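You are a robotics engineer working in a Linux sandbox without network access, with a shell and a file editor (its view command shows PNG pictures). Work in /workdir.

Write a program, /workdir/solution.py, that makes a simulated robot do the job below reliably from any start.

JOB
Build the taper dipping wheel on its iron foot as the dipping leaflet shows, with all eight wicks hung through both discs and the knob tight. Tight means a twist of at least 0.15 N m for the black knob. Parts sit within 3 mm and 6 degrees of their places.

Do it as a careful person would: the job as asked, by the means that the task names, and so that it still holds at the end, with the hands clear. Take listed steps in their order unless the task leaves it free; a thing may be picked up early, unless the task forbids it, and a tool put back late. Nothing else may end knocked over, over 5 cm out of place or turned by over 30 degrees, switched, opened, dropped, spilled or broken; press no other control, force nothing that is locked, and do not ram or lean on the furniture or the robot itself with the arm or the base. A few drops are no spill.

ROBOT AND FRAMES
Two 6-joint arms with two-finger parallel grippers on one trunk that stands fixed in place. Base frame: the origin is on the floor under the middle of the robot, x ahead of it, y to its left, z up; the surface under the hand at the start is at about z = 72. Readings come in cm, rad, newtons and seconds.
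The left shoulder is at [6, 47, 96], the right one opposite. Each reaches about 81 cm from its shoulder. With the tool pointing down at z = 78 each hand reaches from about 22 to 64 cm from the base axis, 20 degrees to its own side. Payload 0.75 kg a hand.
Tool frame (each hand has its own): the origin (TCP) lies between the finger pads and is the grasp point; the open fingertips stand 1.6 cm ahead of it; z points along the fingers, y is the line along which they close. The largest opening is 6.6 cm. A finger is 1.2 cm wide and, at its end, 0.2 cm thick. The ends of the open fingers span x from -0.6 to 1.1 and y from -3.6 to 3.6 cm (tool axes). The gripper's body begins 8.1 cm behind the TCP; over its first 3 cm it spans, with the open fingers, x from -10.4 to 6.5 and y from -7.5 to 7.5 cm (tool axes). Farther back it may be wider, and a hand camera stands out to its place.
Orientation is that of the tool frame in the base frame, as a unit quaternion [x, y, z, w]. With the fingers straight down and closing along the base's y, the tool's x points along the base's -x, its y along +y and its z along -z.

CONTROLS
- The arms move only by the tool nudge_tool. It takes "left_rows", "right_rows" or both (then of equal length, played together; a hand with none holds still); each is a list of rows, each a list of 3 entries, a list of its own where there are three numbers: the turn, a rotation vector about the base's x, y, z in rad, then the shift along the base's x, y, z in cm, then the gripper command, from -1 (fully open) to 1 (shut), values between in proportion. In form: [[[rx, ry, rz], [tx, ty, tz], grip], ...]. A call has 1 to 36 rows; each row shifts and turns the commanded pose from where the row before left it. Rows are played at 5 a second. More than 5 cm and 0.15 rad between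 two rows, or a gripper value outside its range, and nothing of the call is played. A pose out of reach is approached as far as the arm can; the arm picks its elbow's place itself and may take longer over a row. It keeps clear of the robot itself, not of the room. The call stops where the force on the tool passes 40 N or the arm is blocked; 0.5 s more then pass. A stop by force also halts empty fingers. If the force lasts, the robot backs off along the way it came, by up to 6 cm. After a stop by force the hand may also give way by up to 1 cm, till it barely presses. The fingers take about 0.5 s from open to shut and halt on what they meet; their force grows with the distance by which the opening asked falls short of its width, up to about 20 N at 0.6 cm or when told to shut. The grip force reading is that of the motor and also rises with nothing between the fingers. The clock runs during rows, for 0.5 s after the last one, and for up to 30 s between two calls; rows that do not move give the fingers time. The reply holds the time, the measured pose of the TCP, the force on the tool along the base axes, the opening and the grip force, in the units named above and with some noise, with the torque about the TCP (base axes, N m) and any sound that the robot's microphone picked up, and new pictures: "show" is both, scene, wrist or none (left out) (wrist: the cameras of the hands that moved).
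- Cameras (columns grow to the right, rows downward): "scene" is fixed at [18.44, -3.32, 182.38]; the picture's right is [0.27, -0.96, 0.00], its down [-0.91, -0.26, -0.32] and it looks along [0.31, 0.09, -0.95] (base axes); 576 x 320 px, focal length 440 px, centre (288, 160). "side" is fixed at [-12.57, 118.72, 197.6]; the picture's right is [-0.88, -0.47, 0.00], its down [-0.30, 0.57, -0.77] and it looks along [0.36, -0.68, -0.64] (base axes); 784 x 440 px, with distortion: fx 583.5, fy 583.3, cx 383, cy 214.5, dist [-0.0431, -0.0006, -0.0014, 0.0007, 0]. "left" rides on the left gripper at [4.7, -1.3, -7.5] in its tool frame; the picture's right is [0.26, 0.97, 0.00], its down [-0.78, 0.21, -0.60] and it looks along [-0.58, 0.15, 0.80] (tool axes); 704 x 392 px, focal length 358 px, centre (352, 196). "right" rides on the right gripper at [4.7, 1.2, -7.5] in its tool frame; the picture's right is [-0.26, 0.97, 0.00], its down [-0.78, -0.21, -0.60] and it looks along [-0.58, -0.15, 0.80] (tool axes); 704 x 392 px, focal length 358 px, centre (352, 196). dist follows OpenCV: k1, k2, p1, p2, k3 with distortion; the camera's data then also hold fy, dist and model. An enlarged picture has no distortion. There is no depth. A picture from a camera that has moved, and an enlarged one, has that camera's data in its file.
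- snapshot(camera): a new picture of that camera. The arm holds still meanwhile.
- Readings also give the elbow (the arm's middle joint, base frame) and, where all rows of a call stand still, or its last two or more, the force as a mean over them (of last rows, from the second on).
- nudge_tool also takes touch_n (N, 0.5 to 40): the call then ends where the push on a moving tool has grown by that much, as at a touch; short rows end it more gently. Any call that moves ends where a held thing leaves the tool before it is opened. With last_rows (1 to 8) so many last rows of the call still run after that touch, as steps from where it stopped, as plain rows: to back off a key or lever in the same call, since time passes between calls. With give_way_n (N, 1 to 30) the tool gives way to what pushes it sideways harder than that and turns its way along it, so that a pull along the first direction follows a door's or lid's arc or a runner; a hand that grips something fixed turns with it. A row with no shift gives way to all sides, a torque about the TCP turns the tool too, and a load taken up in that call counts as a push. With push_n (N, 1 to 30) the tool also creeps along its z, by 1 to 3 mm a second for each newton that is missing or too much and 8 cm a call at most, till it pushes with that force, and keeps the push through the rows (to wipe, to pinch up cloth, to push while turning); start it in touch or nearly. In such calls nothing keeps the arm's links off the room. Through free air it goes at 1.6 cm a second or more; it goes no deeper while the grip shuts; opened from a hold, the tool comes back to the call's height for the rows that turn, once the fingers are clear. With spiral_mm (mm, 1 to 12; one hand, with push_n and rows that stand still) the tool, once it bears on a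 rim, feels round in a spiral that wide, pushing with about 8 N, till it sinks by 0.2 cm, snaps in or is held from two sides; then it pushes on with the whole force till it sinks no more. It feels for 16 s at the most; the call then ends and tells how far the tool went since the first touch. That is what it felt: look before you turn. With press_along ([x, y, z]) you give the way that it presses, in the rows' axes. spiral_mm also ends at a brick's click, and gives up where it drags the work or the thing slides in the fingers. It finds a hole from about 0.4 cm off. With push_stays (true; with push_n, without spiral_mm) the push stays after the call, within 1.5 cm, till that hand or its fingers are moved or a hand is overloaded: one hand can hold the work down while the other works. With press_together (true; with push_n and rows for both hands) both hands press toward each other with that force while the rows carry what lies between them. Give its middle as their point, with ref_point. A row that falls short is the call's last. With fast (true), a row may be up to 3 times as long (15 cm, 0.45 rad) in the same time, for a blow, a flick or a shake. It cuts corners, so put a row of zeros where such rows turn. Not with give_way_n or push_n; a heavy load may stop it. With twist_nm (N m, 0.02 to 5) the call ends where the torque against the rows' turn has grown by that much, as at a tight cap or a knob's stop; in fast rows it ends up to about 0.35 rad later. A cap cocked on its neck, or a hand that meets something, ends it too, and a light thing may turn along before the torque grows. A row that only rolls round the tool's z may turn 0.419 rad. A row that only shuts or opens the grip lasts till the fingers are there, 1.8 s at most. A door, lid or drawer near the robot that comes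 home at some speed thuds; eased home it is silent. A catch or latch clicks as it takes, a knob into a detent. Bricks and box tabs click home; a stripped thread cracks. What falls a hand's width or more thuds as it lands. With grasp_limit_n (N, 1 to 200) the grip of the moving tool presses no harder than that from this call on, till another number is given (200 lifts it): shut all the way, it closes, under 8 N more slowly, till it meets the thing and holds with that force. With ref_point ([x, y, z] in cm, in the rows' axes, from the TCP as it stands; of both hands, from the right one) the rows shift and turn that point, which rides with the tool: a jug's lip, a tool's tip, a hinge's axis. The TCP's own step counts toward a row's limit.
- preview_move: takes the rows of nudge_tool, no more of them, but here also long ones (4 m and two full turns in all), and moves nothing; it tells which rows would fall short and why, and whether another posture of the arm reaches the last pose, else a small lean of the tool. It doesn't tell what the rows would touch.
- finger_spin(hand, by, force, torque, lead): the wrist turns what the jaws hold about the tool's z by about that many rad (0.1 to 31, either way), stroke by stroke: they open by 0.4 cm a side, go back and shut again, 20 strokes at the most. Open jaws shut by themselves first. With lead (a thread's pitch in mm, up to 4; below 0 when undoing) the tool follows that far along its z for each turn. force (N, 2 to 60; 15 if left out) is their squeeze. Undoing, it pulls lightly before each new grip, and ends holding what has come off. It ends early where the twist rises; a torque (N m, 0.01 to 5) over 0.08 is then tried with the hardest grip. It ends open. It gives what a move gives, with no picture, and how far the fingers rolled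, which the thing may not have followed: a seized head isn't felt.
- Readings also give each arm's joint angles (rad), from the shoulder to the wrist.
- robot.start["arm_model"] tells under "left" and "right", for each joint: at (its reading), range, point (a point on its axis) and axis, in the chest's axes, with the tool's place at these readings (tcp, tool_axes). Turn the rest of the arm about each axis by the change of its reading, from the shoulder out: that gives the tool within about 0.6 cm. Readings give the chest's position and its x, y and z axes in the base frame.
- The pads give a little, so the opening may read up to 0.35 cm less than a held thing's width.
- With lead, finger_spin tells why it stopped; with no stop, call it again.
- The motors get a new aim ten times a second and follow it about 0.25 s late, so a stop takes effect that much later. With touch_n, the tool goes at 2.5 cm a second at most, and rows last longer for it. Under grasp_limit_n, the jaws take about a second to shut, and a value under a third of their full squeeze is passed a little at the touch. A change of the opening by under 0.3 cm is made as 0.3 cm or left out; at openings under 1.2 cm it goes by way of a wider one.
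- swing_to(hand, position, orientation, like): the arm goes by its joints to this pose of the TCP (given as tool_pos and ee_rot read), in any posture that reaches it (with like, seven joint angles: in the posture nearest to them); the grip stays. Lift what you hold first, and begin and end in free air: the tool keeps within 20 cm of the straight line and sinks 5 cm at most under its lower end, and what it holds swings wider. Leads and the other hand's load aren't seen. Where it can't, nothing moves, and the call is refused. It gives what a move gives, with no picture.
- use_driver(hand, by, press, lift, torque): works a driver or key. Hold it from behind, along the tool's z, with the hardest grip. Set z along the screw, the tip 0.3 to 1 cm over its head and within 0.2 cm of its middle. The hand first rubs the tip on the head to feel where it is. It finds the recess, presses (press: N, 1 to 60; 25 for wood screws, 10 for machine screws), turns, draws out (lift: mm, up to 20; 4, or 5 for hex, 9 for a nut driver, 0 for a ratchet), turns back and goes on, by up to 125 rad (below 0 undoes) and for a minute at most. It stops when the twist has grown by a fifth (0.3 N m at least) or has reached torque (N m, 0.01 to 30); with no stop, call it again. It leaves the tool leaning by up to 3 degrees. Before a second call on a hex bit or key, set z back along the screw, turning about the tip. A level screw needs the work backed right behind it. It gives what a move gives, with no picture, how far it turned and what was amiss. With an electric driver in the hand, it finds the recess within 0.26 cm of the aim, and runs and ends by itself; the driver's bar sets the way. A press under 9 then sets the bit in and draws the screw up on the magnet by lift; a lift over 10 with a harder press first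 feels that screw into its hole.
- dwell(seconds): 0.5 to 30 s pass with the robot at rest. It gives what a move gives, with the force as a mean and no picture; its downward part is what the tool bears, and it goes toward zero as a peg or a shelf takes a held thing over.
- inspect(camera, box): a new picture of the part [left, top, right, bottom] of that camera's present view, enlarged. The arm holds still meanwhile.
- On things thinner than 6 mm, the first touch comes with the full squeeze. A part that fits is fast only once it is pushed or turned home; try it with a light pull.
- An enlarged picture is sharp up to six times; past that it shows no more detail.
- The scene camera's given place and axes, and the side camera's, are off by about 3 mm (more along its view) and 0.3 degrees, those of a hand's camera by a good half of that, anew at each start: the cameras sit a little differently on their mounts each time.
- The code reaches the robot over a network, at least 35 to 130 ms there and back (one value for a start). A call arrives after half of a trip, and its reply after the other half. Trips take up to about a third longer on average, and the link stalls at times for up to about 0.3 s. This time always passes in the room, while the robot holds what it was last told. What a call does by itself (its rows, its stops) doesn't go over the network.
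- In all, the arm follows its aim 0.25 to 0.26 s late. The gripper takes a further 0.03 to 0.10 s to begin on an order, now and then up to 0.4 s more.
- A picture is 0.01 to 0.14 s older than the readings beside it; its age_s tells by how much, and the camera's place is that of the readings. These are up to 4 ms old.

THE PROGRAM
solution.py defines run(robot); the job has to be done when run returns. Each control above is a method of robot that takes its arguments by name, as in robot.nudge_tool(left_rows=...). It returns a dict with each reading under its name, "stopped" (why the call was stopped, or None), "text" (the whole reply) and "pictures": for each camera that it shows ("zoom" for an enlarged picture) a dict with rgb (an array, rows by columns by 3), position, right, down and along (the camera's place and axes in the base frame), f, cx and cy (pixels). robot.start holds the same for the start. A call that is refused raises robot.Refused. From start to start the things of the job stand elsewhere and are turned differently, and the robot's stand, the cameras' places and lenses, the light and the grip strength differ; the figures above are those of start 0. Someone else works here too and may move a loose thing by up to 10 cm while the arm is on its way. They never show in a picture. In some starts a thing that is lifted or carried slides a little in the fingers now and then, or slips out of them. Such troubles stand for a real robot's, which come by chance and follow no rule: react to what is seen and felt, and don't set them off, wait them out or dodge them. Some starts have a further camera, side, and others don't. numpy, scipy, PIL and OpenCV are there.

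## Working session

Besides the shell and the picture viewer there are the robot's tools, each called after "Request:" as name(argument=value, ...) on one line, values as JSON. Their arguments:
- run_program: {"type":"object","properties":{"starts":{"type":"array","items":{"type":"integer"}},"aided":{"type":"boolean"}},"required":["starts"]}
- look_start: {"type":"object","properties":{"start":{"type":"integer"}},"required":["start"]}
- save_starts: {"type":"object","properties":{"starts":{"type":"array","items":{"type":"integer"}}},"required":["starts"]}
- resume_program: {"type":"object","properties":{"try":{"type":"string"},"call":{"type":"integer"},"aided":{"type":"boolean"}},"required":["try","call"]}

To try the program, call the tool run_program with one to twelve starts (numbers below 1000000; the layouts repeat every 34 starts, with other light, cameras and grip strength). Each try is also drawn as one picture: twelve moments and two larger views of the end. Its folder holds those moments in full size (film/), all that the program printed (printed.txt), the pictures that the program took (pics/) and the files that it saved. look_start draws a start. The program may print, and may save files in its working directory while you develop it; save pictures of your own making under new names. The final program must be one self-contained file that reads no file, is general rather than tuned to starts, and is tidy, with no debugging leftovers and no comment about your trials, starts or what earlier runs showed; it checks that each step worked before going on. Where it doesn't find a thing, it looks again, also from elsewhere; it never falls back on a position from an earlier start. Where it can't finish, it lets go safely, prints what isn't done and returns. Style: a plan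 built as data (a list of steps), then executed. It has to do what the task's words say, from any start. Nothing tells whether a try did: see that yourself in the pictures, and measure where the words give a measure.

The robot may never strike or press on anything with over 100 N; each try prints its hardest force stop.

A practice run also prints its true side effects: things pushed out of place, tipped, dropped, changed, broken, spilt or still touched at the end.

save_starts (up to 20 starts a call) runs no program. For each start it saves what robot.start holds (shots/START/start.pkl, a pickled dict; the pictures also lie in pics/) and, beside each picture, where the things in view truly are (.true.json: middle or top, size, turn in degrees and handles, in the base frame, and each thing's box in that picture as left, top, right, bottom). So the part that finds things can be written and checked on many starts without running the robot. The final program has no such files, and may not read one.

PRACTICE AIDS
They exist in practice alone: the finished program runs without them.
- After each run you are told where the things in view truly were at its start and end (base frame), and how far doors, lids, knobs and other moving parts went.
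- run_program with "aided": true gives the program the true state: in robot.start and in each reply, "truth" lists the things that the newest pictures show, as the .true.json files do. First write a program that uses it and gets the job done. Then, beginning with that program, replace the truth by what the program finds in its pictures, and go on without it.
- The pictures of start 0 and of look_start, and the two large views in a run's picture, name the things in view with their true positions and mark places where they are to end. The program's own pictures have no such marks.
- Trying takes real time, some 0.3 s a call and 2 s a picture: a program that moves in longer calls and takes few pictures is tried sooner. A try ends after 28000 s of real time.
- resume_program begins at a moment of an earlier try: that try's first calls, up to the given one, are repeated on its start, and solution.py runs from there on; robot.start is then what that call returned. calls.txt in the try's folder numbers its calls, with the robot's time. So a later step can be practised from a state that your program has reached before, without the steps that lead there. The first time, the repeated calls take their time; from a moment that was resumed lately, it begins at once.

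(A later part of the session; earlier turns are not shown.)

```bash
cd /workdir && cat src/e_arm.py src/f_belief.py src/g_hand.py src/h_move.py
```

```text
# ---------------------------------------------------------------- the arm's build

SHOULDER = np.array([6.0, 47.0, 96.0])
UPPER_ARM, FOREARM, WRIST_TO_TCP = np.array([5.96, 0.0, 30.0]), 30.0, 19.98
JOINT_LOW = np.array([-2.0, -1.5, 0.50, -2.8, 0.22, -2.9])
JOINT_HIGH = np.array([2.0, 1.19, 2.85, 2.8, 2.10, 2.9])
OPEN = 6.6
PINCH = np.array([0.39, 0.0, 1.3])
FINGERTIPS = np.array([[0.88, 0.04, 1.78], [-0.11, 0.0, 1.68]])


class Linkage:
    """The kinematics of one arm: waist, shoulder, elbow, forearm roll, wrist pitch and wrist roll."""

    def __init__(self, side):
        self.sign = 1 if side == "right" else -1
        self.base = SHOULDER * [1, -self.sign, 1]

    def frames(self, q):
        s = self.sign
        waist = shift(*self.base) @ turn_z(s * q[0])
        shoulder = waist @ turn_y(q[1])
        elbow = shoulder @ shift(*UPPER_ARM) @ turn_y(q[2])
        roll = elbow @ shift(z=FOREARM) @ turn_z(s * q[3])
        pitch = roll @ turn_y(q[4])
        return waist, shoulder, elbow, roll, pitch, pitch @ turn_z(s * q[5]) @ shift(z=WRIST_TO_TCP)

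    def tool(self, q):
        return self.frames(q)[5]

    def jacobian(self, q, point):
        """The twist about a point of the hand for each joint's turn."""
        frames = np.array(self.frames(q))
        axes = frames[np.arange(6), :3, [2, 1, 1, 2, 1, 2]] * np.array([self.sign, 1, 1, self.sign, 1, self.sign])[:, None]
        return np.c_[axes, np.cross(axes, point - frames[:, :3, 3])].T

    def solve(self, tool):
        """The joint angles for a pose of the tool; a pose out of reach gives a straight elbow."""
        x, y, z = tool[:3, 3] - WRIST_TO_TCP * tool[:3, 2] - self.base
        upper, crank = np.linalg.norm(UPPER_ARM), np.arctan2(UPPER_ARM[0], UPPER_ARM[2])
        bend = np.arccos(np.clip((x * x + y * y + z * z - upper ** 2 - FOREARM ** 2) / (2 * upper * FOREARM), -1, 1))
        waist = np.arctan2(y, x)
        lift = np.arctan2(np.hypot(x, y), z) - np.arctan2(FOREARM * np.sin(bend), upper + FOREARM * np.cos(bend))
        w = (turn_z(waist) @ turn_y(lift + bend))[:3, :3].T @ tool[:3, :3]
        return np.array([self.sign * waist, lift - crank, bend + crank, self.sign * np.arctan2(w[1, 2], w[0, 2]),
                         np.arccos(np.clip(w[2, 2], -1, 1)), self.sign * np.arctan2(w[2, 1], -w[2, 0])])

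    def weight(self, q):
        """The share of its largest gravity load that shoulder, elbow and wrist pitch bear."""
        frames = self.frames(q)
        out = frames[0][:3, 0]
        upper, fore, hand = unit(frames[2][:3, 3] - self.base) @ out, frames[2][:3, 2] @ out, frames[5][:3, 2] @ out
        return np.array([0.55 * upper + 0.35 * fore + 0.1 * hand, 0.75 * fore + 0.25 * hand, -frames[4][2, 0]])


def within_range(q, slack=0.0):
    return bool(np.all(q > JOINT_LOW - slack) and np.all(q < JOINT_HIGH + slack))


@functools.lru_cache(maxsize=None)
def hand_shape(sign, opening):
    """The gripper in its tool frame.  Its first two solids are the fingers; its edges are their tips'."""
    finger = np.array([[-0.12, 0, 1.69], [0.89, 0.03, 1.79], [-0.12, 0.22, 1.69], [0.89, 0.22, 1.79],
                       [-2.5, 0.62, -4.7], [3.0, 0.62, -4.7], [-2.5, 3.3, -4.7], [3.0, 3.3, -4.7],
                       [-1.7, 0.7, -7.1], [2.3, 0.7, -7.1], [-1.7, 3.4, -7.1], [2.3, 3.4, -7.1]])
    a, b = FINGERTIPS
    outline = np.array([a + 2.5 * np.array([0.19, 0.47, -1]), a, b, b + 4 * np.array([-0.353, 0.096, -1])])
    fingers, outlines = ([(p + [0, opening / 2, 0]) * [1, side, 1] for side in (-1, 1)] for p in (finger, outline))
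    shape = Shape(*map(Block, fingers), box((-2.3, 2.7), (-7.6, 7.6), (-9.8, -7.1)),
                  box((-2.8, 2.8), (-3.2, 3.2), (-22, -9.8)), box((-10.5, -2.3), (-4.4, 4.4), (-17, -9.6)),
                  box((2.7, 6.6), sorted((0.0, 2.7 * sign)), (-9.5, -7.6)))
    for points in outlines:
        for k in range(3):
            shape.line(points[k], points[k + 1])
    return shape


@functools.lru_cache(maxsize=None)
def fingertip_shape(sign, opening):
    shape = Shape()
    shape.lines = hand_shape(sign, opening).lines
    return shape


# ---------------------------------------------------------------- what is believed

class Trouble(Exception):
    """A step did not go as it should."""


class Belief:
    """One joint covariance of the errors of arms and cameras and of the parts' poses."""

    def __init__(self):
        self.cov, self.members = np.zeros((0, 0)), []

    def enrol(self, member, cov):
        member.slot = slice(len(self.cov), len(self.cov) + len(cov))
        self.cov = block_diag(self.cov, cov)
        self.members.append(member)

    def reset(self, member, cov):
        self.cov[member.slot] = self.cov[:, member.slot] = 0
        self.loosen(member, cov)

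    def loosen(self, member, cov):
        self.cov[member.slot, member.slot] += cov

    def tie(self, part, base, relative, play):
        """Sets a part on a base, so that it shares the base's doubts and has some play of its own."""
        part.pose = base.pose @ relative
        lever = np.block([[np.eye(3), np.zeros((3, 3))], [np.cross(relative[:3, 3], np.eye(3)), np.eye(3)]])
        rows = self.rows([(base, both(relative).T @ lever)])
        self.cov[part.slot] = rows @ self.cov
        self.cov[:, part.slot] = self.cov @ rows.T
        self.loosen(part, play)

    def rows(self, links):
        rows = np.zeros((6, len(self.cov)))
        for member, block in links:
            rows[:, member.slot] = block
        return rows

    def learn(self, rows, prior, twists, left):
        """Takes in a fit that found these twists and narrowed their covariance from `prior` to `left`."""
        gain = np.linalg.solve(prior, rows @ self.cov).T
        self.cov -= gain @ (prior - left) @ gain.T
        self.cov = (self.cov + self.cov.T) / 2
        change = gain @ twists
        for member in self.members:
            member.correct(change[member.slot])


class Part(Body):
    """A thing of the job.  Its pose is None till it is found; it lies loose, sits in a seat or rides on a tool."""

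    def __init__(self, name, kind):
        super().__init__(kind.shape, None)
        self.name, self.kind = name, kind
        self.holder = self.grip = self.seat = self.home = None
        self.turn, self.lift = 0.0, LIFT

    def links(self):
        return [(self, both(self.pose))] + (self.holder.links(self.pose[:3, 3]) if self.holder else [])

    def correct(self, twist):
        step = nudged(np.eye(4), twist)
        if self.holder:
            self.grip = self.grip @ step
            self.follow()
        elif self.pose is not None:
            self.pose = self.pose @ step

    def follow(self):
        self.pose = self.holder.tool @ self.grip


class Eye:
    """A camera, fixed or on a hand, with the error of its mount."""

    def __init__(self, name, picture, hand=None):
        self.name, self.hand, self.error = name, hand, np.zeros(6)
        self.f, self.centre, self.size = picture["f"], (picture["cx"], picture["cy"]), picture["rgb"].shape[1::-1]
        self.mount = inverse(self.carrier()) @ self.given(picture)

    @staticmethod
    def given(picture):
        u, _, v = np.linalg.svd(np.array([picture["right"], picture["down"], picture["along"]]).T)
        return pose(u @ v, picture["position"])

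    def carrier(self):
        return self.hand.reading if self.hand else np.eye(4)

    def correct(self, change):
        self.error += change

    def links(self, lens):
        if self.hand:
            return [(self, both(self.hand.tool))] + self.hand.links(lens.eye)
        return [(self, np.eye(6))]

    def placed(self, mount, tool=None):
        """The camera's true pose and its screens."""
        mount = nudged(mount, self.error)
        if not self.hand:
            return mount, []
        fingers = Shape(*self.hand.shape(self.hand.opening if tool is None else OPEN).solids[:2])
        return (self.hand.tool if tool is None else tool) @ mount, [Body(fingers, inverse(mount), 0.12)]

    def lens(self, tool=None):
        camera_pose, screens = self.placed(self.mount, tool)
        return Lens(camera_pose, self.f, self.centre, self.size, screens)

    def view(self, picture):
        return View(picture, *self.placed(inverse(self.carrier()) @ self.given(picture)))

    def looking(self, point, distance, elevation, azimuth):
        """The tool's pose at which the camera, level, sees a point between the open fingers."""
        along = np.array([np.cos(elevation) * np.cos(azimuth), np.cos(elevation) * np.sin(azimuth), -np.sin(elevation)])
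        right = np.array([-np.sin(azimuth), np.cos(azimuth), 0])
        camera = pose(np.array([right, np.cross(along, right), along]).T, point - distance * along)
        return nudged(camera, np.r_[0.12 * right, 0, 0, 0]) @ inverse(self.mount)


# ---------------------------------------------------------------- driving an arm

JITTER = spread(0.003, 0.07)
STIFFNESS = np.array([200.0, 200.0, 200.0, 30.0, 60.0, 20.0])
FOREARM_SHAPE = Shape(box((-2.6, 2.6), (-3.4, 3.4), (-3, FOREARM + 2)))
UPPER_ARM_SHAPE = Shape(box((-3, 7), (-4, 4), (-3, 33)))


class Drive:
    """Makes rows for joint angles.  It learns each joint's dead band and sag and leads the joint by them."""

    def __init__(self, linkage, q):
        self.linkage = linkage
        self.terms = 1e-3 * np.array([3.0, 1.0, 8.5, 3.5, 3.0, 3.5, 19.0, 22.0, 10.0, 3.0])
        self.cov = np.diag(np.r_[np.zeros(6), 1e-3 * np.array([0.8, 2, 1.5, 1, 1, 1, 3, 4, 3, 2])] ** 2)
        self.restart(q)

    def restart(self, q):
        self.sense = np.zeros(6)
        self.command = self.linkage.tool(q - self.lags(q) @ self.terms)
        self.cov[:6] = self.cov[:, :6] = 0
        self.cov[:6, :6] = spread(0.012, 0.5)

    def lags(self, q):
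        """How far each joint rests from its aim, for each of the terms."""
        weight = self.linkage.weight(q)
        rows = np.c_[np.diag(-self.sense), np.zeros((6, 4))]
        rows[1, 6] = -self.sense[1] * abs(weight[0])
        rows[[1, 2, 4], [7, 8, 9]] = weight
        return rows

    def rows(self, q, path, grips, force=np.zeros(3)):
        rows, self.sense = [], np.zeros(6)
        for goal, grip in zip(path, grips):
            twist = np.zeros(6)
            if np.any(goal != q):
                self.sense = np.clip(self.sense + (goal - q) / 0.0015, -1, 1)
                spring = self.linkage.jacobian(goal, self.command[:3, 3])[3:].T @ force / 100 / STIFFNESS
                aim = self.linkage.tool(goal - self.lags(goal) @ self.terms + spring)
                twist = between(self.command, aim)
                twist /= max(1, np.linalg.norm(twist[:3]) / 0.148, np.linalg.norm(twist[3:]) / 4.9)
                self.command, q = nudged(self.command, twist), goal
            rows.append([twist[:3].tolist(), twist[3:].tolist(), float(grip)])
        return rows

    def learn(self, q, goal):
        """Takes in where a move through free air has ended."""
        if np.abs(q - goal).max() > 0.25:
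            return self.restart(q)
        back = np.linalg.pinv(self.linkage.jacobian(goal, self.command[:3, 3]))
        own = block_diag(self.command[:3, :3], np.eye(3))
        rows = np.c_[back @ own, self.lags(goal)]
        noise = back @ JITTER @ back.T + np.diag((0.001 + 0.012 * (1 - np.abs(self.sense))) ** 2)
        self.cov += np.diag(np.r_[np.full(3, 4e-4), np.full(3, 0.02), np.full(10, 2e-4)] ** 2)
        gain = np.linalg.solve(rows @ self.cov @ rows.T + noise, rows @ self.cov).T
        change = gain @ (q - goal)
        self.cov -= gain @ rows @ self.cov
        self.command = nudged(self.command, own @ change[:6])
        self.terms += change[6:]


class Hand:
    """An arm with its gripper.  Its errors are joint offsets, flex under its weight and a shift of its base."""

    PRIOR = np.diag(np.r_[DEG * np.array([0.8, 0.7, 0.7, 2.5, 2.0, 2.5, 0.4, 0.4, 0.3]), 0.3, 0.2, 0.25] ** 2)

    def __init__(self, side, reply):
        self.side, self.linkage = side, Linkage(side)
        self.errors, self.load, self.grip = np.zeros(12), None, -1.0
        self.read(reply)
        self.drive = Drive(self.linkage, self.q)
        self.eye = Eye(side, reply["pictures"][side], self)

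    def read(self, reply):
        self.reading = pose(Rotation.from_quat(reply[self.side + "_ee_rot"]).as_matrix(), reply[self.side + "_tool_pos"])
        self.q = self.linkage.solve(self.reading)
        roll = reply[self.side + "_joint angles"][4]
        if abs(wrap(self.q[3] - roll)) > np.pi / 2:
            self.q[3:] = wrap(self.q[3] + np.pi), -self.q[4], wrap(self.q[5] + np.pi)
        self.opening = reply[self.side + "_gripper_width"]
        self.force = np.array(reply[self.side + "_wrist_force"])
        self.correct(np.zeros(12))

    def correct(self, change):
        self.errors += change
        self.tool = self.tool_at(self.q)
        if self.load:
            self.load.follow()

    def bias(self, q):
        return np.c_[np.eye(6), np.eye(6)[:, [1, 2, 4]] * self.linkage.weight(q)]

    def tool_at(self, q):
        return shift(*self.errors[9:]) @ self.linkage.tool(q + self.bias(q) @ self.errors[:9])

    def aim(self, tool):
        """The joint readings at which the tool truly has this pose."""
        q = self.linkage.solve(shift(*-self.errors[9:]) @ tool)
        return q - self.bias(q - self.errors[:6]) @ self.errors[:9]

    def links(self, point):
        return [(self, np.c_[self.linkage.jacobian(self.q, point) @ self.bias(self.q), np.eye(6)[:, 3:]])]

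    def shape(self, opening):
        return hand_shape(self.linkage.sign, round(float(opening), 1))

    def bodies(self, q=None, opening=None):
        """The gripper, the forearm and the upper arm."""
        q = self.q if q is None else q
        frames = self.linkage.frames(q)
        return [Body(self.shape(self.opening if opening is None else opening), self.tool_at(q), 0.2),
                Body(FOREARM_SHAPE, frames[2], 0.5), Body(UPPER_ARM_SHAPE, frames[1], 0.5)]

    def line(self, goal, start=None):
        """Joint angles along the straight way to a pose."""
        start = self.tool if start is None else start
        twist = between(start, goal)
        count = int(max(np.linalg.norm(twist[:3]) / 0.1, np.linalg.norm(twist[3:]) / 1.5)) + 1
        return [self.aim(nudged(start, twist * k / count)) for k in range(1, count + 1)]

    def paced(self, way, pace):
        """One set of joint angles for each row along a way, eased in and out."""
        way = np.array([self.q] + list(way))
        tools = [self.linkage.tool(q) for q in way]
        twists = np.array([between(a, b) for a, b in zip(tools, tools[1:])])
        lengths = np.max([np.linalg.norm(twists[:, :3], axis=1) / 0.125, np.linalg.norm(twists[:, 3:], axis=1) / 3.6,
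                          np.abs(np.diff(way, axis=0)).max(1) / 0.18], axis=0) / pace + 1e-9
        for count in itertools.count(1):
            speeds = np.minimum(np.minimum(np.arange(count) + 1, count - np.arange(count)) / 3, 1)
            if speeds.sum() >= lengths.sum():
                break
        marks = np.cumsum(speeds) * lengths.sum() / speeds.sum()
        return np.array([np.interp(marks, np.r_[0, np.cumsum(lengths)], joint) for joint in way.T]).T


def strain(q):
    """How awkward a posture is: near a straight elbow, a straight wrist or a joint's end."""
    near = np.maximum(1 - np.minimum(q - JOINT_LOW, JOINT_HIGH - q) / [0.3, 0.1, 0.5, 0.8, 0.35, 0.4], 0)
    return near @ near + 0.12 * q[3] ** 2 + 0.03 * q[5] ** 2


# ---------------------------------------------------------------- moving

ROBOT = [Body(Shape(box((-30, 17.3), (-62, 62), (78, 84.2))), np.eye(4))] + [
    Body(Shape(Drum(8.0, 84, 93)), shift(SHOULDER[0], side * SHOULDER[1])) for side in (-1, 1)]
NEXT_PLACE = [Body(Shape(box((30, 100), (53, 110), (TABLE, TABLE + 8))), np.eye(4))]
ARCHES = [(0, 0), (0.08, 0), (0.16, 0), (0.16, 0.2), (0.26, 0.1), (0.3, 0.35), (0.4, 0.2)]
STRIDES = np.array([30, 30, 20, 6, 12, 6])
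ROOM = 1.3


def steps(start, goal, least=1):
    """Postures about 2 cm apart on the straight way in joint space, without the start."""
    return np.linspace(start, goal, int(np.abs(goal - start) @ STRIDES) + least + 1)[1:]


def detour(start, goal, clear):
    """A way of clear postures, found by growing a tree from each end till they meet; None without one."""
    chance, trees = np.random.default_rng(0), ([[start]], [[goal]])
    for k in range(400):
        target = start + chance.random() * (goal - start) + chance.normal(0, [0.2, 0.25, 0.3, 0.35, 0.35, 0.4])
        target, tips = np.clip(target, JOINT_LOW, JOINT_HIGH), {}
        for side in (k % 2, 1 - k % 2):
            branch = min(trees[side], key=lambda nodes: np.abs(nodes[-1] - target) @ STRIDES)
            grown = list(itertools.takewhile(clear, steps(branch[-1], target)))
            if not grown:
                break
            tips[side], target = branch + grown[-1:], grown[-1]
            trees[side].append(tips[side])
        if len(tips) == 2 and np.allclose(tips[0][-1], tips[1][-1]):
            nodes, way = tips[0][1:] + tips[1][-2::-1], [start]
            while nodes:
                far = next((n for n in range(len(nodes) - 1, 0, -1) if all(map(clear, steps(way[-1], nodes[n])))), 0)
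                way, nodes = way + list(steps(way[-1], nodes[far])), nodes[far + 1:]
            return np.array(way[1:])
    return None


class Mover:
    """Moves the hands clear of the things on the bench."""

    def __init__(self, robot, parts):
        self.robot, self.parts, self.belief = robot, parts, Belief()
        self.left, self.right = self.hands = [Hand(side, robot.start) for side in ("left", "right")]
        self.scene = Eye("scene", robot.start["pictures"]["scene"])
        for hand in self.hands:
            self.belief.enrol(hand, Hand.PRIOR)
            self.belief.enrol(hand.eye, spread(0.15 * DEG, 0.18))
        self.belief.enrol(self.scene, spread(0.35 * DEG, (0.35, 0.35, 0.6)))
        for part in parts:
            self.belief.enrol(part, spread(0.1, 1.0))
        self.named = {part.name: part for part in parts}

    def call(self, control, **arguments):
        reply = getattr(self.robot, control)(**arguments)
        for hand in self.hands:
            if hand.side + "_tool_pos" in reply:
                hand.read(reply)
        return reply

    def other(self, hand):
        return self.left if hand is self.right else self.right

    def known(self, *left_out):
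        return [part for part in self.parts if part.pose is not None and part not in left_out]

    def play(self, hand, path, grips=None, free=True, force=np.zeros(3), **options):
        """Plays one row for each set of joint angles.  Returns why it stopped, or None."""
        grips = [hand.grip] * len(path) if grips is None else grips
        hand.grip = grips[-1]
        rows = hand.drive.rows(hand.q, path, grips, force)
        for first in range(0, len(rows), 36):
            stopped = self.call("nudge_tool", **{hand.side + "_rows": rows[first:first + 36]}, **options)["stopped"]
            if stopped:
                hand.drive.restart(hand.q)
            if hand.load and hand.opening < hand.load.kind.width - 0.7:
                raise Trouble(f"the {hand.load.name} has slipped out")
            if stopped:
                return stopped
        if free and hand.drive.sense.any():
            hand.drive.learn(hand.q, path[-1])
        return None

    def move(self, hand, way, pace=1.0, opening=None):
        """Moves through free air.  The jaws narrow to an opening as it sets out, or widen to it on arrival."""
        path, grip = hand.paced(way, pace), hand.grip if opening is None else grip_for(opening)
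        stopped = self.play(hand, list(path) + [path[-1]], [max(grip, hand.grip)] * len(path) + [grip])
        if stopped:
            raise Trouble(f"the {hand.side} hand was stopped: {stopped}")

    def jaws(self, hand, opening):
        self.play(hand, [hand.q] * 3, [grip_for(opening)] * 3)

    def settle(self, hand, goal, point, tolerance=0.07, tries=6):
        """Brings the tool to a pose, till a point that rides with it is off by less than the tolerance."""
        local = carry(inverse(goal), point)
        for attempt in range(tries + 1):
            miss = carry(hand.tool, local) - point
            if attempt == tries or (np.hypot(*miss[:2]) < tolerance and abs(miss[2]) < 2 * tolerance
                                    and np.linalg.norm(between(hand.tool, goal)[:3]) < 0.2 * tolerance):
                return
            self.move(hand, hand.line(goal), 0.5)

    def clearance(self, hand, q, opening, ignore=(), load=None, floor=None, arms=True):
        """How much room a posture leaves.  More is asked of what lies farther from the fingertips."""
        gripper, forearm, _ = hand.bodies(q, opening)
        movers = [gripper, forearm] + ([Body(load[0].shape, gripper.pose @ load[1])] if load else [])
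        obstacles = [(b, 0.0) for b in self.known(hand.load, *ignore) + ROBOT + NEXT_PLACE]
        if arms:
            obstacles += [(b, 2.0) for b in self.other(hand).bodies()]
        tip, least = carry(gripper.pose, PINCH), 5.0

        def asked(points):
            return np.clip(0.1 + 0.05 * (np.linalg.norm(points - tip, axis=1) - opening / 2), 0.1, 1.2)

        for mover in movers:
            skin = carry(mover.pose, mover.shape.skin)
            margin = asked(skin)
            least = min(least, (skin[:, 2] - (TABLE + MAT if floor is None else floor) - margin).min())
            for obstacle, extra in obstacles:
                reach = obstacle.shape.ball[1] + extra + least + 1.2
                if np.linalg.norm(mover.middle - obstacle.middle) > mover.shape.ball[1] + reach:
                    continue
                near = np.linalg.norm(skin - obstacle.middle, axis=1) < reach + 2
                if near.any():
                    theirs = carry(obstacle.pose, obstacle.shape.skin)
                    gaps = np.r_[obstacle.shape.distance(carry(inverse(obstacle.pose), skin[near])) - margin[near],
                                 mover.shape.distance(carry(inverse(mover.pose), theirs)) - asked(theirs)]
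                    least = min(least, gaps.min() - extra)
            if least < -1:
                break
        return least

    def route(self, hand, goal, thorough=True):
        """A way in joint space to a posture, arched or bent as needed to clear things; None without one."""
        load = (hand.load, hand.load.grip) if hand.load else None
        ends = [(hand.tool_at(q)[:3, 3], self.clearance(hand, q, hand.opening, load=load) - 0.15) for q in (hand.q, goal)]

        def clear(q):
            place = hand.tool_at(q)[:3, 3]
            wanted = min([ROOM] + [room + 0.15 * np.linalg.norm(place - end) for end, room in ends])
            return self.clearance(hand, q, hand.opening, load=load) >= wanted

        along = np.linspace(0, 1, len(steps(hand.q, goal, 8)) + 1)[1:, None]
        for rise, fold in ARCHES:
            arch = np.sin(np.pi / 2 * np.minimum(np.minimum(along, 1 - along) / 0.3, 1))
            travel = np.clip((along - 0.1) / 0.8, 0, 1) if rise else along
            way = hand.q + travel * (goal - hand.q) + arch * [0, -rise, fold, 0, rise - fold, 0]
            way = np.clip(way, np.minimum(JOINT_LOW, np.minimum(hand.q, goal)), np.maximum(JOINT_HIGH, np.maximum(hand.q, goal)))
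            if all(clear(q) for first in range(4) for q in way[first::4]):
                return way
        return detour(hand.q, goal, clear) if thorough else None

    def make_room(self, hand, postures):
        """Sends the other hand away if it is near any of these postures."""
        idle = self.other(hand)
        if not idle.load and min(apart(hand.bodies(q, OPEN)[:2], idle.bodies()) for q in postures) < 4:
            self.park(idle)

    def travel(self, hand, goal, opening=None):
        """Takes a hand to a posture; the other one gives way if it has to."""
        self.make_room(hand, [goal])
        way, pace = self.route(hand, goal, False), 0.8 if hand.load else 1.0
        if way is None and not self.other(hand).load:
            self.park(self.other(hand))
            way = self.route(hand, goal, False)
        if way is None:
            way, pace = self.route(hand, goal), 0.5
        if way is None:
            raise Trouble(f"there is no clear way for the {hand.side} hand")
        self.move(hand, way, pace, opening)

    def park(self, hand):
        sign = hand.linkage.sign
        rest = hand.aim(shift(36, -36 * sign, TABLE + 32) @ turn_z(0.35 * sign) @ turn_y(np.pi - 0.3))
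        if np.abs(rest - hand.q).max() > 0.05:
            way = self.route(hand, rest)
            if way is None:
                raise Trouble(f"the {hand.side} hand has no clear way back")
            self.move(hand, way, 0.8)


def apart(bodies, others):
    return min(b.shape.distance(carry(inverse(b.pose) @ a.pose, a.shape.skin)).min() for a in bodies for b in others)


def grip_for(opening):
    return float(np.clip(1 - 2 * opening / OPEN, -1, 1))
```

```bash
cd /workdir && cat src/i_look.py
```

```text
# ---------------------------------------------------------------- looking

VIEW_NOISE = spread(0.1 * DEG, 0.045)
SEEN, SURE = 0.5, 0.58


@dataclass
class Fitting:
    """How well each part lies on a picture's edges, how unlikely that is, and what it teaches."""
    shares: list
    surprise: float
    lesson: tuple

    @property
    def good(self):
        return min(self.shares) > SEEN and self.surprise < 35 + 10 * len(self.shares)


def on_bench(points):
    return (points[..., 0] > 17) & (points[..., 0] < 100) & (np.abs(points[..., 1] + 5) < 57)


class Looker(Mover):
    """Finds things and measures where they are."""

    def place(self, seat, height=0.0, turn=0.0):
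        base = self.named[seat.base].pose if seat.base else np.eye(4)
        return base @ raised(seat.pose, height) @ turn_z(turn)

    def sit(self, part, seat, turn=0.0):
        part.seat, part.turn, part.lift = seat, turn, seat.hover
        self.belief.tie(part, self.named[seat.base], seat.pose @ turn_z(turn), seat.play)

    def stack(self, base):
        """A part and all that sits on it, from the bottom up."""
        return [base] + [p for part in self.parts if part.seat and part.seat.base == base.name for p in self.stack(part)]

    def root(self, part):
        return self.root(self.named[part.seat.base]) if part.seat else part

    def shake(self, base):
        """Allows for a stack having shifted within its play."""
        self.belief.loosen(base, spread((0, 0, 0.004), (0.04, 0.04, 0)))
        for part in self.stack(base)[1:]:
            self.sit(part, part.seat, part.turn)

    def blockers(self, eye):
        return self.known() + ROBOT + [b for hand in self.hands if hand is not eye.hand for b in hand.bodies()]

    def vantage(self, hand, point, bodies, distance=24, elevations=(30, 22, 40, 55), avoid=(), shun=()):
        """A clear posture from which a hand's camera sees the bodies well, unlike the azimuths to avoid."""
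        others, busy = self.blockers(hand.eye), self.other(hand).load
        shun = list(shun) + (self.other(hand).bodies() if busy else [])
        bearing = np.arctan2(*(point - hand.linkage.base)[1::-1])
        options = []
        for turn, (rank, elevation), far in itertools.product(
                DEG * np.arange(-75, 76, 15), enumerate(elevations), (0, 5, 11, 18)):
            tool = hand.eye.looking(point, distance + far, elevation * DEG, bearing + turn)
            q = hand.aim(tool)
            if within_range(q):
                repeat = sum(np.cos(bearing + turn - azimuth) ** 2 for azimuth in avoid)
                options.append((strain(q) + 0.15 * rank + 0.04 * far + 0.1 * turn ** 2 + 2 * repeat, q, tool))
        best, least = None, np.inf
        for cost, q, tool in sorted(options, key=lambda option: option[0]):
            if cost >= least:
                break
            lens = hand.eye.lens(tool)
            bare = Lens(lens.pose, lens.f, lens.centre + 5000, lens.size + 10000)
            for body in bodies:
                whole = bare.edges(body, [b for b in bodies if b is not body], 8)[:, 7].sum()
                cost += 3 * (1 - lens.edges(body, others, 8)[:, 7].sum() / max(whole, 1)) / len(bodies)
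            if (cost < least and self.clearance(hand, q, OPEN, arms=False) > 1.0
                    and (not shun or apart(hand.bodies(q, OPEN)[:2], shun) > 4.2)
                    and (not busy or self.route(hand, q, False) is not None)):
                best, least = q, cost
        return best

    def picture(self, eye, points=None, border=1.0):
        """A view of the camera, enlarged round the points."""
        if points is not None:
            lens = eye.lens()
            pixels, depth = lens.project(points)
            half = np.ptp(pixels, axis=0) / 2 + border * lens.f / np.median(depth)
            half = lens.size / 2 * max((2 * half / lens.size).max(), 1 / 5.8)
            if half[0] < 0.45 * lens.size[0]:
                middle = np.clip((pixels.min(0) + pixels.max(0)) / 2, half, lens.size - half)
                corners = [int(v) for v in np.r_[middle - half, middle + half]]
                return eye.view(self.call("inspect", camera=eye.name, box=corners)["pictures"]["zoom"])
        return eye.view(self.call("snapshot", camera=eye.name)["pictures"][eye.name])

    def doubts(self, eye, view, parts):
        """The rows that tie a view and parts to the belief, and the joint covariance of their twists."""
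        rows = np.vstack([self.belief.rows(eye.links(view))] + [self.belief.rows(p.links()) for p in parts])
        noise = [VIEW_NOISE]
        for part in parts:
            sight = part.middle - view.eye
            noise.append(spread(0.1 * DEG, 0.012) + block_diag(
                np.zeros((3, 3)), np.outer(sight, sight) * (0.005 / part.kind.girth) ** 2))
        return rows, rows @ self.belief.cov @ rows.T + block_diag(*noise)

    def trial(self, eye, view, parts, reach):
        """Fits parts to a view without keeping the result."""
        things, others = [view] + parts, self.blockers(eye)
        centre = [thing.pose for thing in things]
        rows, prior = self.doubts(eye, view, parts)
        if reach > 0.45:
            view.pose = shift(*-best_shift(view, parts, reach, others, np.clip(reach / 12, 0.1, 0.3))[1]) @ view.pose
        left = fit(view, parts, prior, np.clip(reach, 0.25, 0.7), others, centre)
        shares = [agreement(view, part, others) for part in parts]
        twists = np.concatenate([between(a, b.pose) for a, b in zip(centre, things)])
        for thing, start in zip(things, centre):
            thing.pose = start
        return Fitting(shares, twists @ np.linalg.solve(prior, twists), (rows, prior, twists, left))

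    def keep(self, view, fitting):
        self.belief.learn(*fitting.lesson)
        view.pose = nudged(view.pose, fitting.lesson[2][:6])

    def reach(self, eye, parts):
        """How far from where they are expected the parts may show."""
        lens = eye.lens()
        prior, most = self.doubts(eye, lens, parts)[1], 0.0
        for k, part in enumerate(parts, 1):
            rows = np.c_[-np.cross(part.middle - lens.eye, np.eye(3)), -np.eye(3),
                         np.cross(part.middle - part.pose[:3, 3], np.eye(3)), np.eye(3)]
            slots = np.r_[0:6, 6 * k:6 * k + 6]
            most = max(most, np.linalg.eigvalsh(rows @ prior[np.ix_(slots, slots)] @ rows.T)[-1])
        return min(3.2 * np.sqrt(most), 7.0)

    def study(self, eye, view, parts):
        """Learns from those of the parts that a view shows where they are expected.  Returns these."""
        others = self.blockers(eye)
        parts = [p for p in parts if view.edges(p, others)[:, 7].sum() > 15]
        while parts:
            fitting = self.trial(eye, view, parts, self.reach(eye, parts))
            if fitting.good:
                self.keep(view, fitting)
                break
            parts.pop(int(np.argmin(fitting.shares)))
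        return parts

    def look(self, eye, parts, points=None):
        if points is None:
            points = np.vstack([carry(p.pose, p.shape.corners) for p in parts])
        return self.study(eye, self.picture(eye, points, 0.5 + self.reach(eye, parts)), parts)

    def paints(self, eye, view, *paints):
        """The points of the bench in a coarse view, and for each paint a mask of where it shows."""
        rgb = cv2.resize(view.rgb, None, fx=0.5, fy=0.5, interpolation=cv2.INTER_AREA) + 8
        pixels = np.dstack(np.meshgrid(np.arange(rgb.shape[1]), np.arange(rgb.shape[0]))) * 2 + 0.5
        ground = view.on_level(pixels, TABLE + MAT + 0.15)
        free = view.shows(ground.reshape(-1, 3), self.blockers(eye)).reshape(rgb.shape[:2])
        bench = free & on_bench(ground)
        if bench.sum() < 500:
            return [ground] + [np.zeros(free.shape, np.uint8) for _ in paints]
        tones = np.log(np.dstack([rgb[..., 0] / rgb[..., 1], rgb[..., 2] / rgb[..., 1], rgb.mean(2)]))
        dullness = tones[bench][:, :2].max(1)
        tones -= np.median(tones[bench][dullness < np.percentile(dullness, 25)], axis=0)
        return [ground] + [np.uint8(PAINTS[paint](*tones.transpose(2, 0, 1)) & free) for paint in paints]

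    def bare_spots(self, radius):
        """Places where the fixed camera sees nothing but table within a radius."""
        view = self.picture(self.scene)
        ground, green = self.paints(self.scene, view, "green")
        room = cv2.distanceTransform(cv2.medianBlur(green, 3), cv2.DIST_L2, 3) * 2 * view.project(ground)[1] / view.f
        cells = np.unique(np.round(ground[(room > radius + 0.7) & on_bench(ground)][:, :2]), axis=0)
        return np.c_[cells, np.full(len(cells), TABLE)]

    def blobs(self, eye, view, kind):
        """The places on the bench where a view shows about as much of a paint as the kind has."""
        ground, green, mask = self.paints(eye, view, "green", kind.paint)
        top = ground[cv2.erode(green, np.ones((4, 4))) > 0][:, :2]
        top = cv2.convexHull(np.float32(top)) if len(top) > 50 else None
        if kind.area[0] > 4:
            mask = cv2.morphologyEx(mask, cv2.MORPH_OPEN, np.ones((2, 2)))
        found = []
        for contour in cv2.findContours(cv2.dilate(mask, np.ones((2, 2))), cv2.RETR_EXTERNAL, cv2.CHAIN_APPROX_SIMPLE)[0]:
            rim = view.on_level(contour[:, 0] * 2 - 0.5, TABLE + kind.spot)
            moments = cv2.moments(cv2.convexHull(rim[:, :2].astype(np.float32)))
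            if kind.area[0] < moments["m00"] < kind.area[1]:
                place = np.array([moments["m10"] / moments["m00"], moments["m01"] / moments["m00"], TABLE])
                solid = cv2.contourArea(rim[:, :2].astype(np.float32)) / moments["m00"]
                if top is not None and on_bench(place) and cv2.pointPolygonTest(top, place[:2], True) > -0.3 * kind.girth ** 2:
                    found.append((abs(np.log(moments["m00"] ** 2 / np.prod(kind.area))) - 3 * solid, place))
        return [place for _, place in sorted(found, key=lambda blob: blob[0])]

    def recognise(self, eye, view, part, place):
        """Tries the part's ways of resting near a place, and keeps the best if it fits."""
        kind, others, guesses = part.kind, self.blockers(eye), []
        size, loose = kind.shape.ball[1], MAT / 2 * (kind.width > 0)
        for rest in kind.rests:
            guess = shift(*place) @ raised(rest, loose)
            score, offset = best_shift(view, [Body(kind.shape, guess)], 0.8 + 0.35 * size, others, 0.07 + 0.015 * size)
            ray = place + offset - view.eye
            guesses.append((score, shift(*(offset - ray * offset[2] / ray[2])) @ guess))
        best = [guess for _, guess in sorted(guesses, key=lambda guess: -guess[0])[:4]]
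        if not self.likeliest(eye, view, part, best, spread((kind.rock, kind.rock, 0.15), (4, 4, 0.05 + loose)), 0.45):
            part.pose = None
        return part.pose is not None

    def likeliest(self, eye, view, part, guesses, doubt, reach):
        """Tries poses of a part and keeps the one that fits best, if one fits."""
        trials = []
        for guess in guesses:
            self.suppose(part, guess, doubt)
            trials.append((self.trial(eye, view, [part], reach), guess))
        fitting, guess = max(trials, key=lambda trial: trial[0].shares[0] * trial[0].good)
        found = fitting.good and fitting.shares[0] > SURE
        self.suppose(part, guess if found else guesses[0], doubt)
        if found:
            self.keep(view, fitting)
        return found

    def suppose(self, part, guess, doubt):
        """Sets a part's pose.  The doubt is in the base's axes, or in those of the tool that holds it."""
        part.pose, part.seat = guess, None
        if part.holder:
            part.grip = inverse(part.holder.tool) @ guess
        axes = both(part.grip if part.holder else guess)
        self.belief.reset(part, axes.T @ doubt @ axes + spread((0, 0, 0.15), 0))

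    def spot(self, eye, view, part):
        """Seeks a part in a view, and takes a closer picture of what may be it."""
        middle, size = part.shape.ball
        for place in self.blobs(eye, view, part.kind)[:3]:
            closer = self.picture(eye, [place + part.kind.spot * UP], 1.0 + 1.2 * size)
            if self.recognise(eye, closer, part, place):
                return True
        return False

    def gauge_fingers(self, hand, view):
        """Finds how the camera sits on its hand from the fingertips in its picture."""
        tips = Body(fingertip_shape(hand.linkage.sign, round(hand.opening, 2)), hand.tool)
        rows = np.vstack([self.belief.rows([(hand.eye, both(hand.tool))]), self.belief.rows([])])
        prior = rows @ self.belief.cov @ rows.T + block_diag(spread(1e-3, 0.01), spread(0.003, 0.03))
        centre, screens, view.screens = [view.pose, tips.pose], view.screens, []
        view.pose = shift(*-best_shift(view, [tips], 0.6, grain=0.04)[1]) @ view.pose
        left = fit(view, [tips], prior, 0.2, centre=centre)
        good = agreement(view, tips) > 0.7
        if good:
            self.belief.learn(rows, prior, np.r_[between(centre[0], view.pose), between(centre[1], tips.pose)], left)
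        view.pose, view.screens = centre[0], screens
        return good

    def watch(self, hand, point, bodies, **wishes):
        """Takes a hand to where it sees the bodies.  Returns whether there is such a place."""
        q = self.vantage(hand, point, bodies, **wishes)
        if q is not None:
            self.travel(hand, q, OPEN)
        return q is not None

    def free_hands(self, point):
        """The empty hands that can get near a point, the nearer one first."""
        hands = sorted(self.hands, key=lambda hand: np.linalg.norm(hand.linkage.base - point))
        return [hand for hand in hands if not hand.load and np.linalg.norm(hand.linkage.base - point) < 95]

    def sees(self, part):
        """Whether a part shows where it is believed to be, in the view of an empty hand."""
        for hand in self.free_hands(part.middle):
            if self.watch(hand, part.middle, [part], distance=30, elevations=(45, 35, 55)):
                self.shake(self.root(part))
                if part in self.look(hand.eye, self.stack(self.root(part)), carry(part.pose, part.shape.corners)):
                    return True
        return False

    def find(self, part, last=None):
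        """Seeks a loose part with the hands' cameras, nearest to its last place first."""
        part.pose, part.seat, part.lift = None, None, LIFT
        spots = [np.array([x, y, TABLE]) for x in (46, 32, 62) for y in (0, -24, 26, -42, 44)]
        if last is not None:
            last = np.r_[last[:2], TABLE]
            spots = sorted(spots + [last], key=lambda spot: np.linalg.norm(spot - last))
        for elevations in ((60, 70, 50), (40, 30)):
            for spot in spots:
                for hand in self.free_hands(spot)[:1 + (abs(spot[1]) < 15)]:
                    if self.watch(hand, spot, [], distance=40, elevations=elevations):
                        view = self.picture(hand.eye)
                        self.study(hand.eye, view, self.known())
                        if self.spot(hand.eye, view, part) and self.sees(part):
                            return
                        part.pose = None
        raise Trouble(f"the {part.name} is nowhere to be seen")
```

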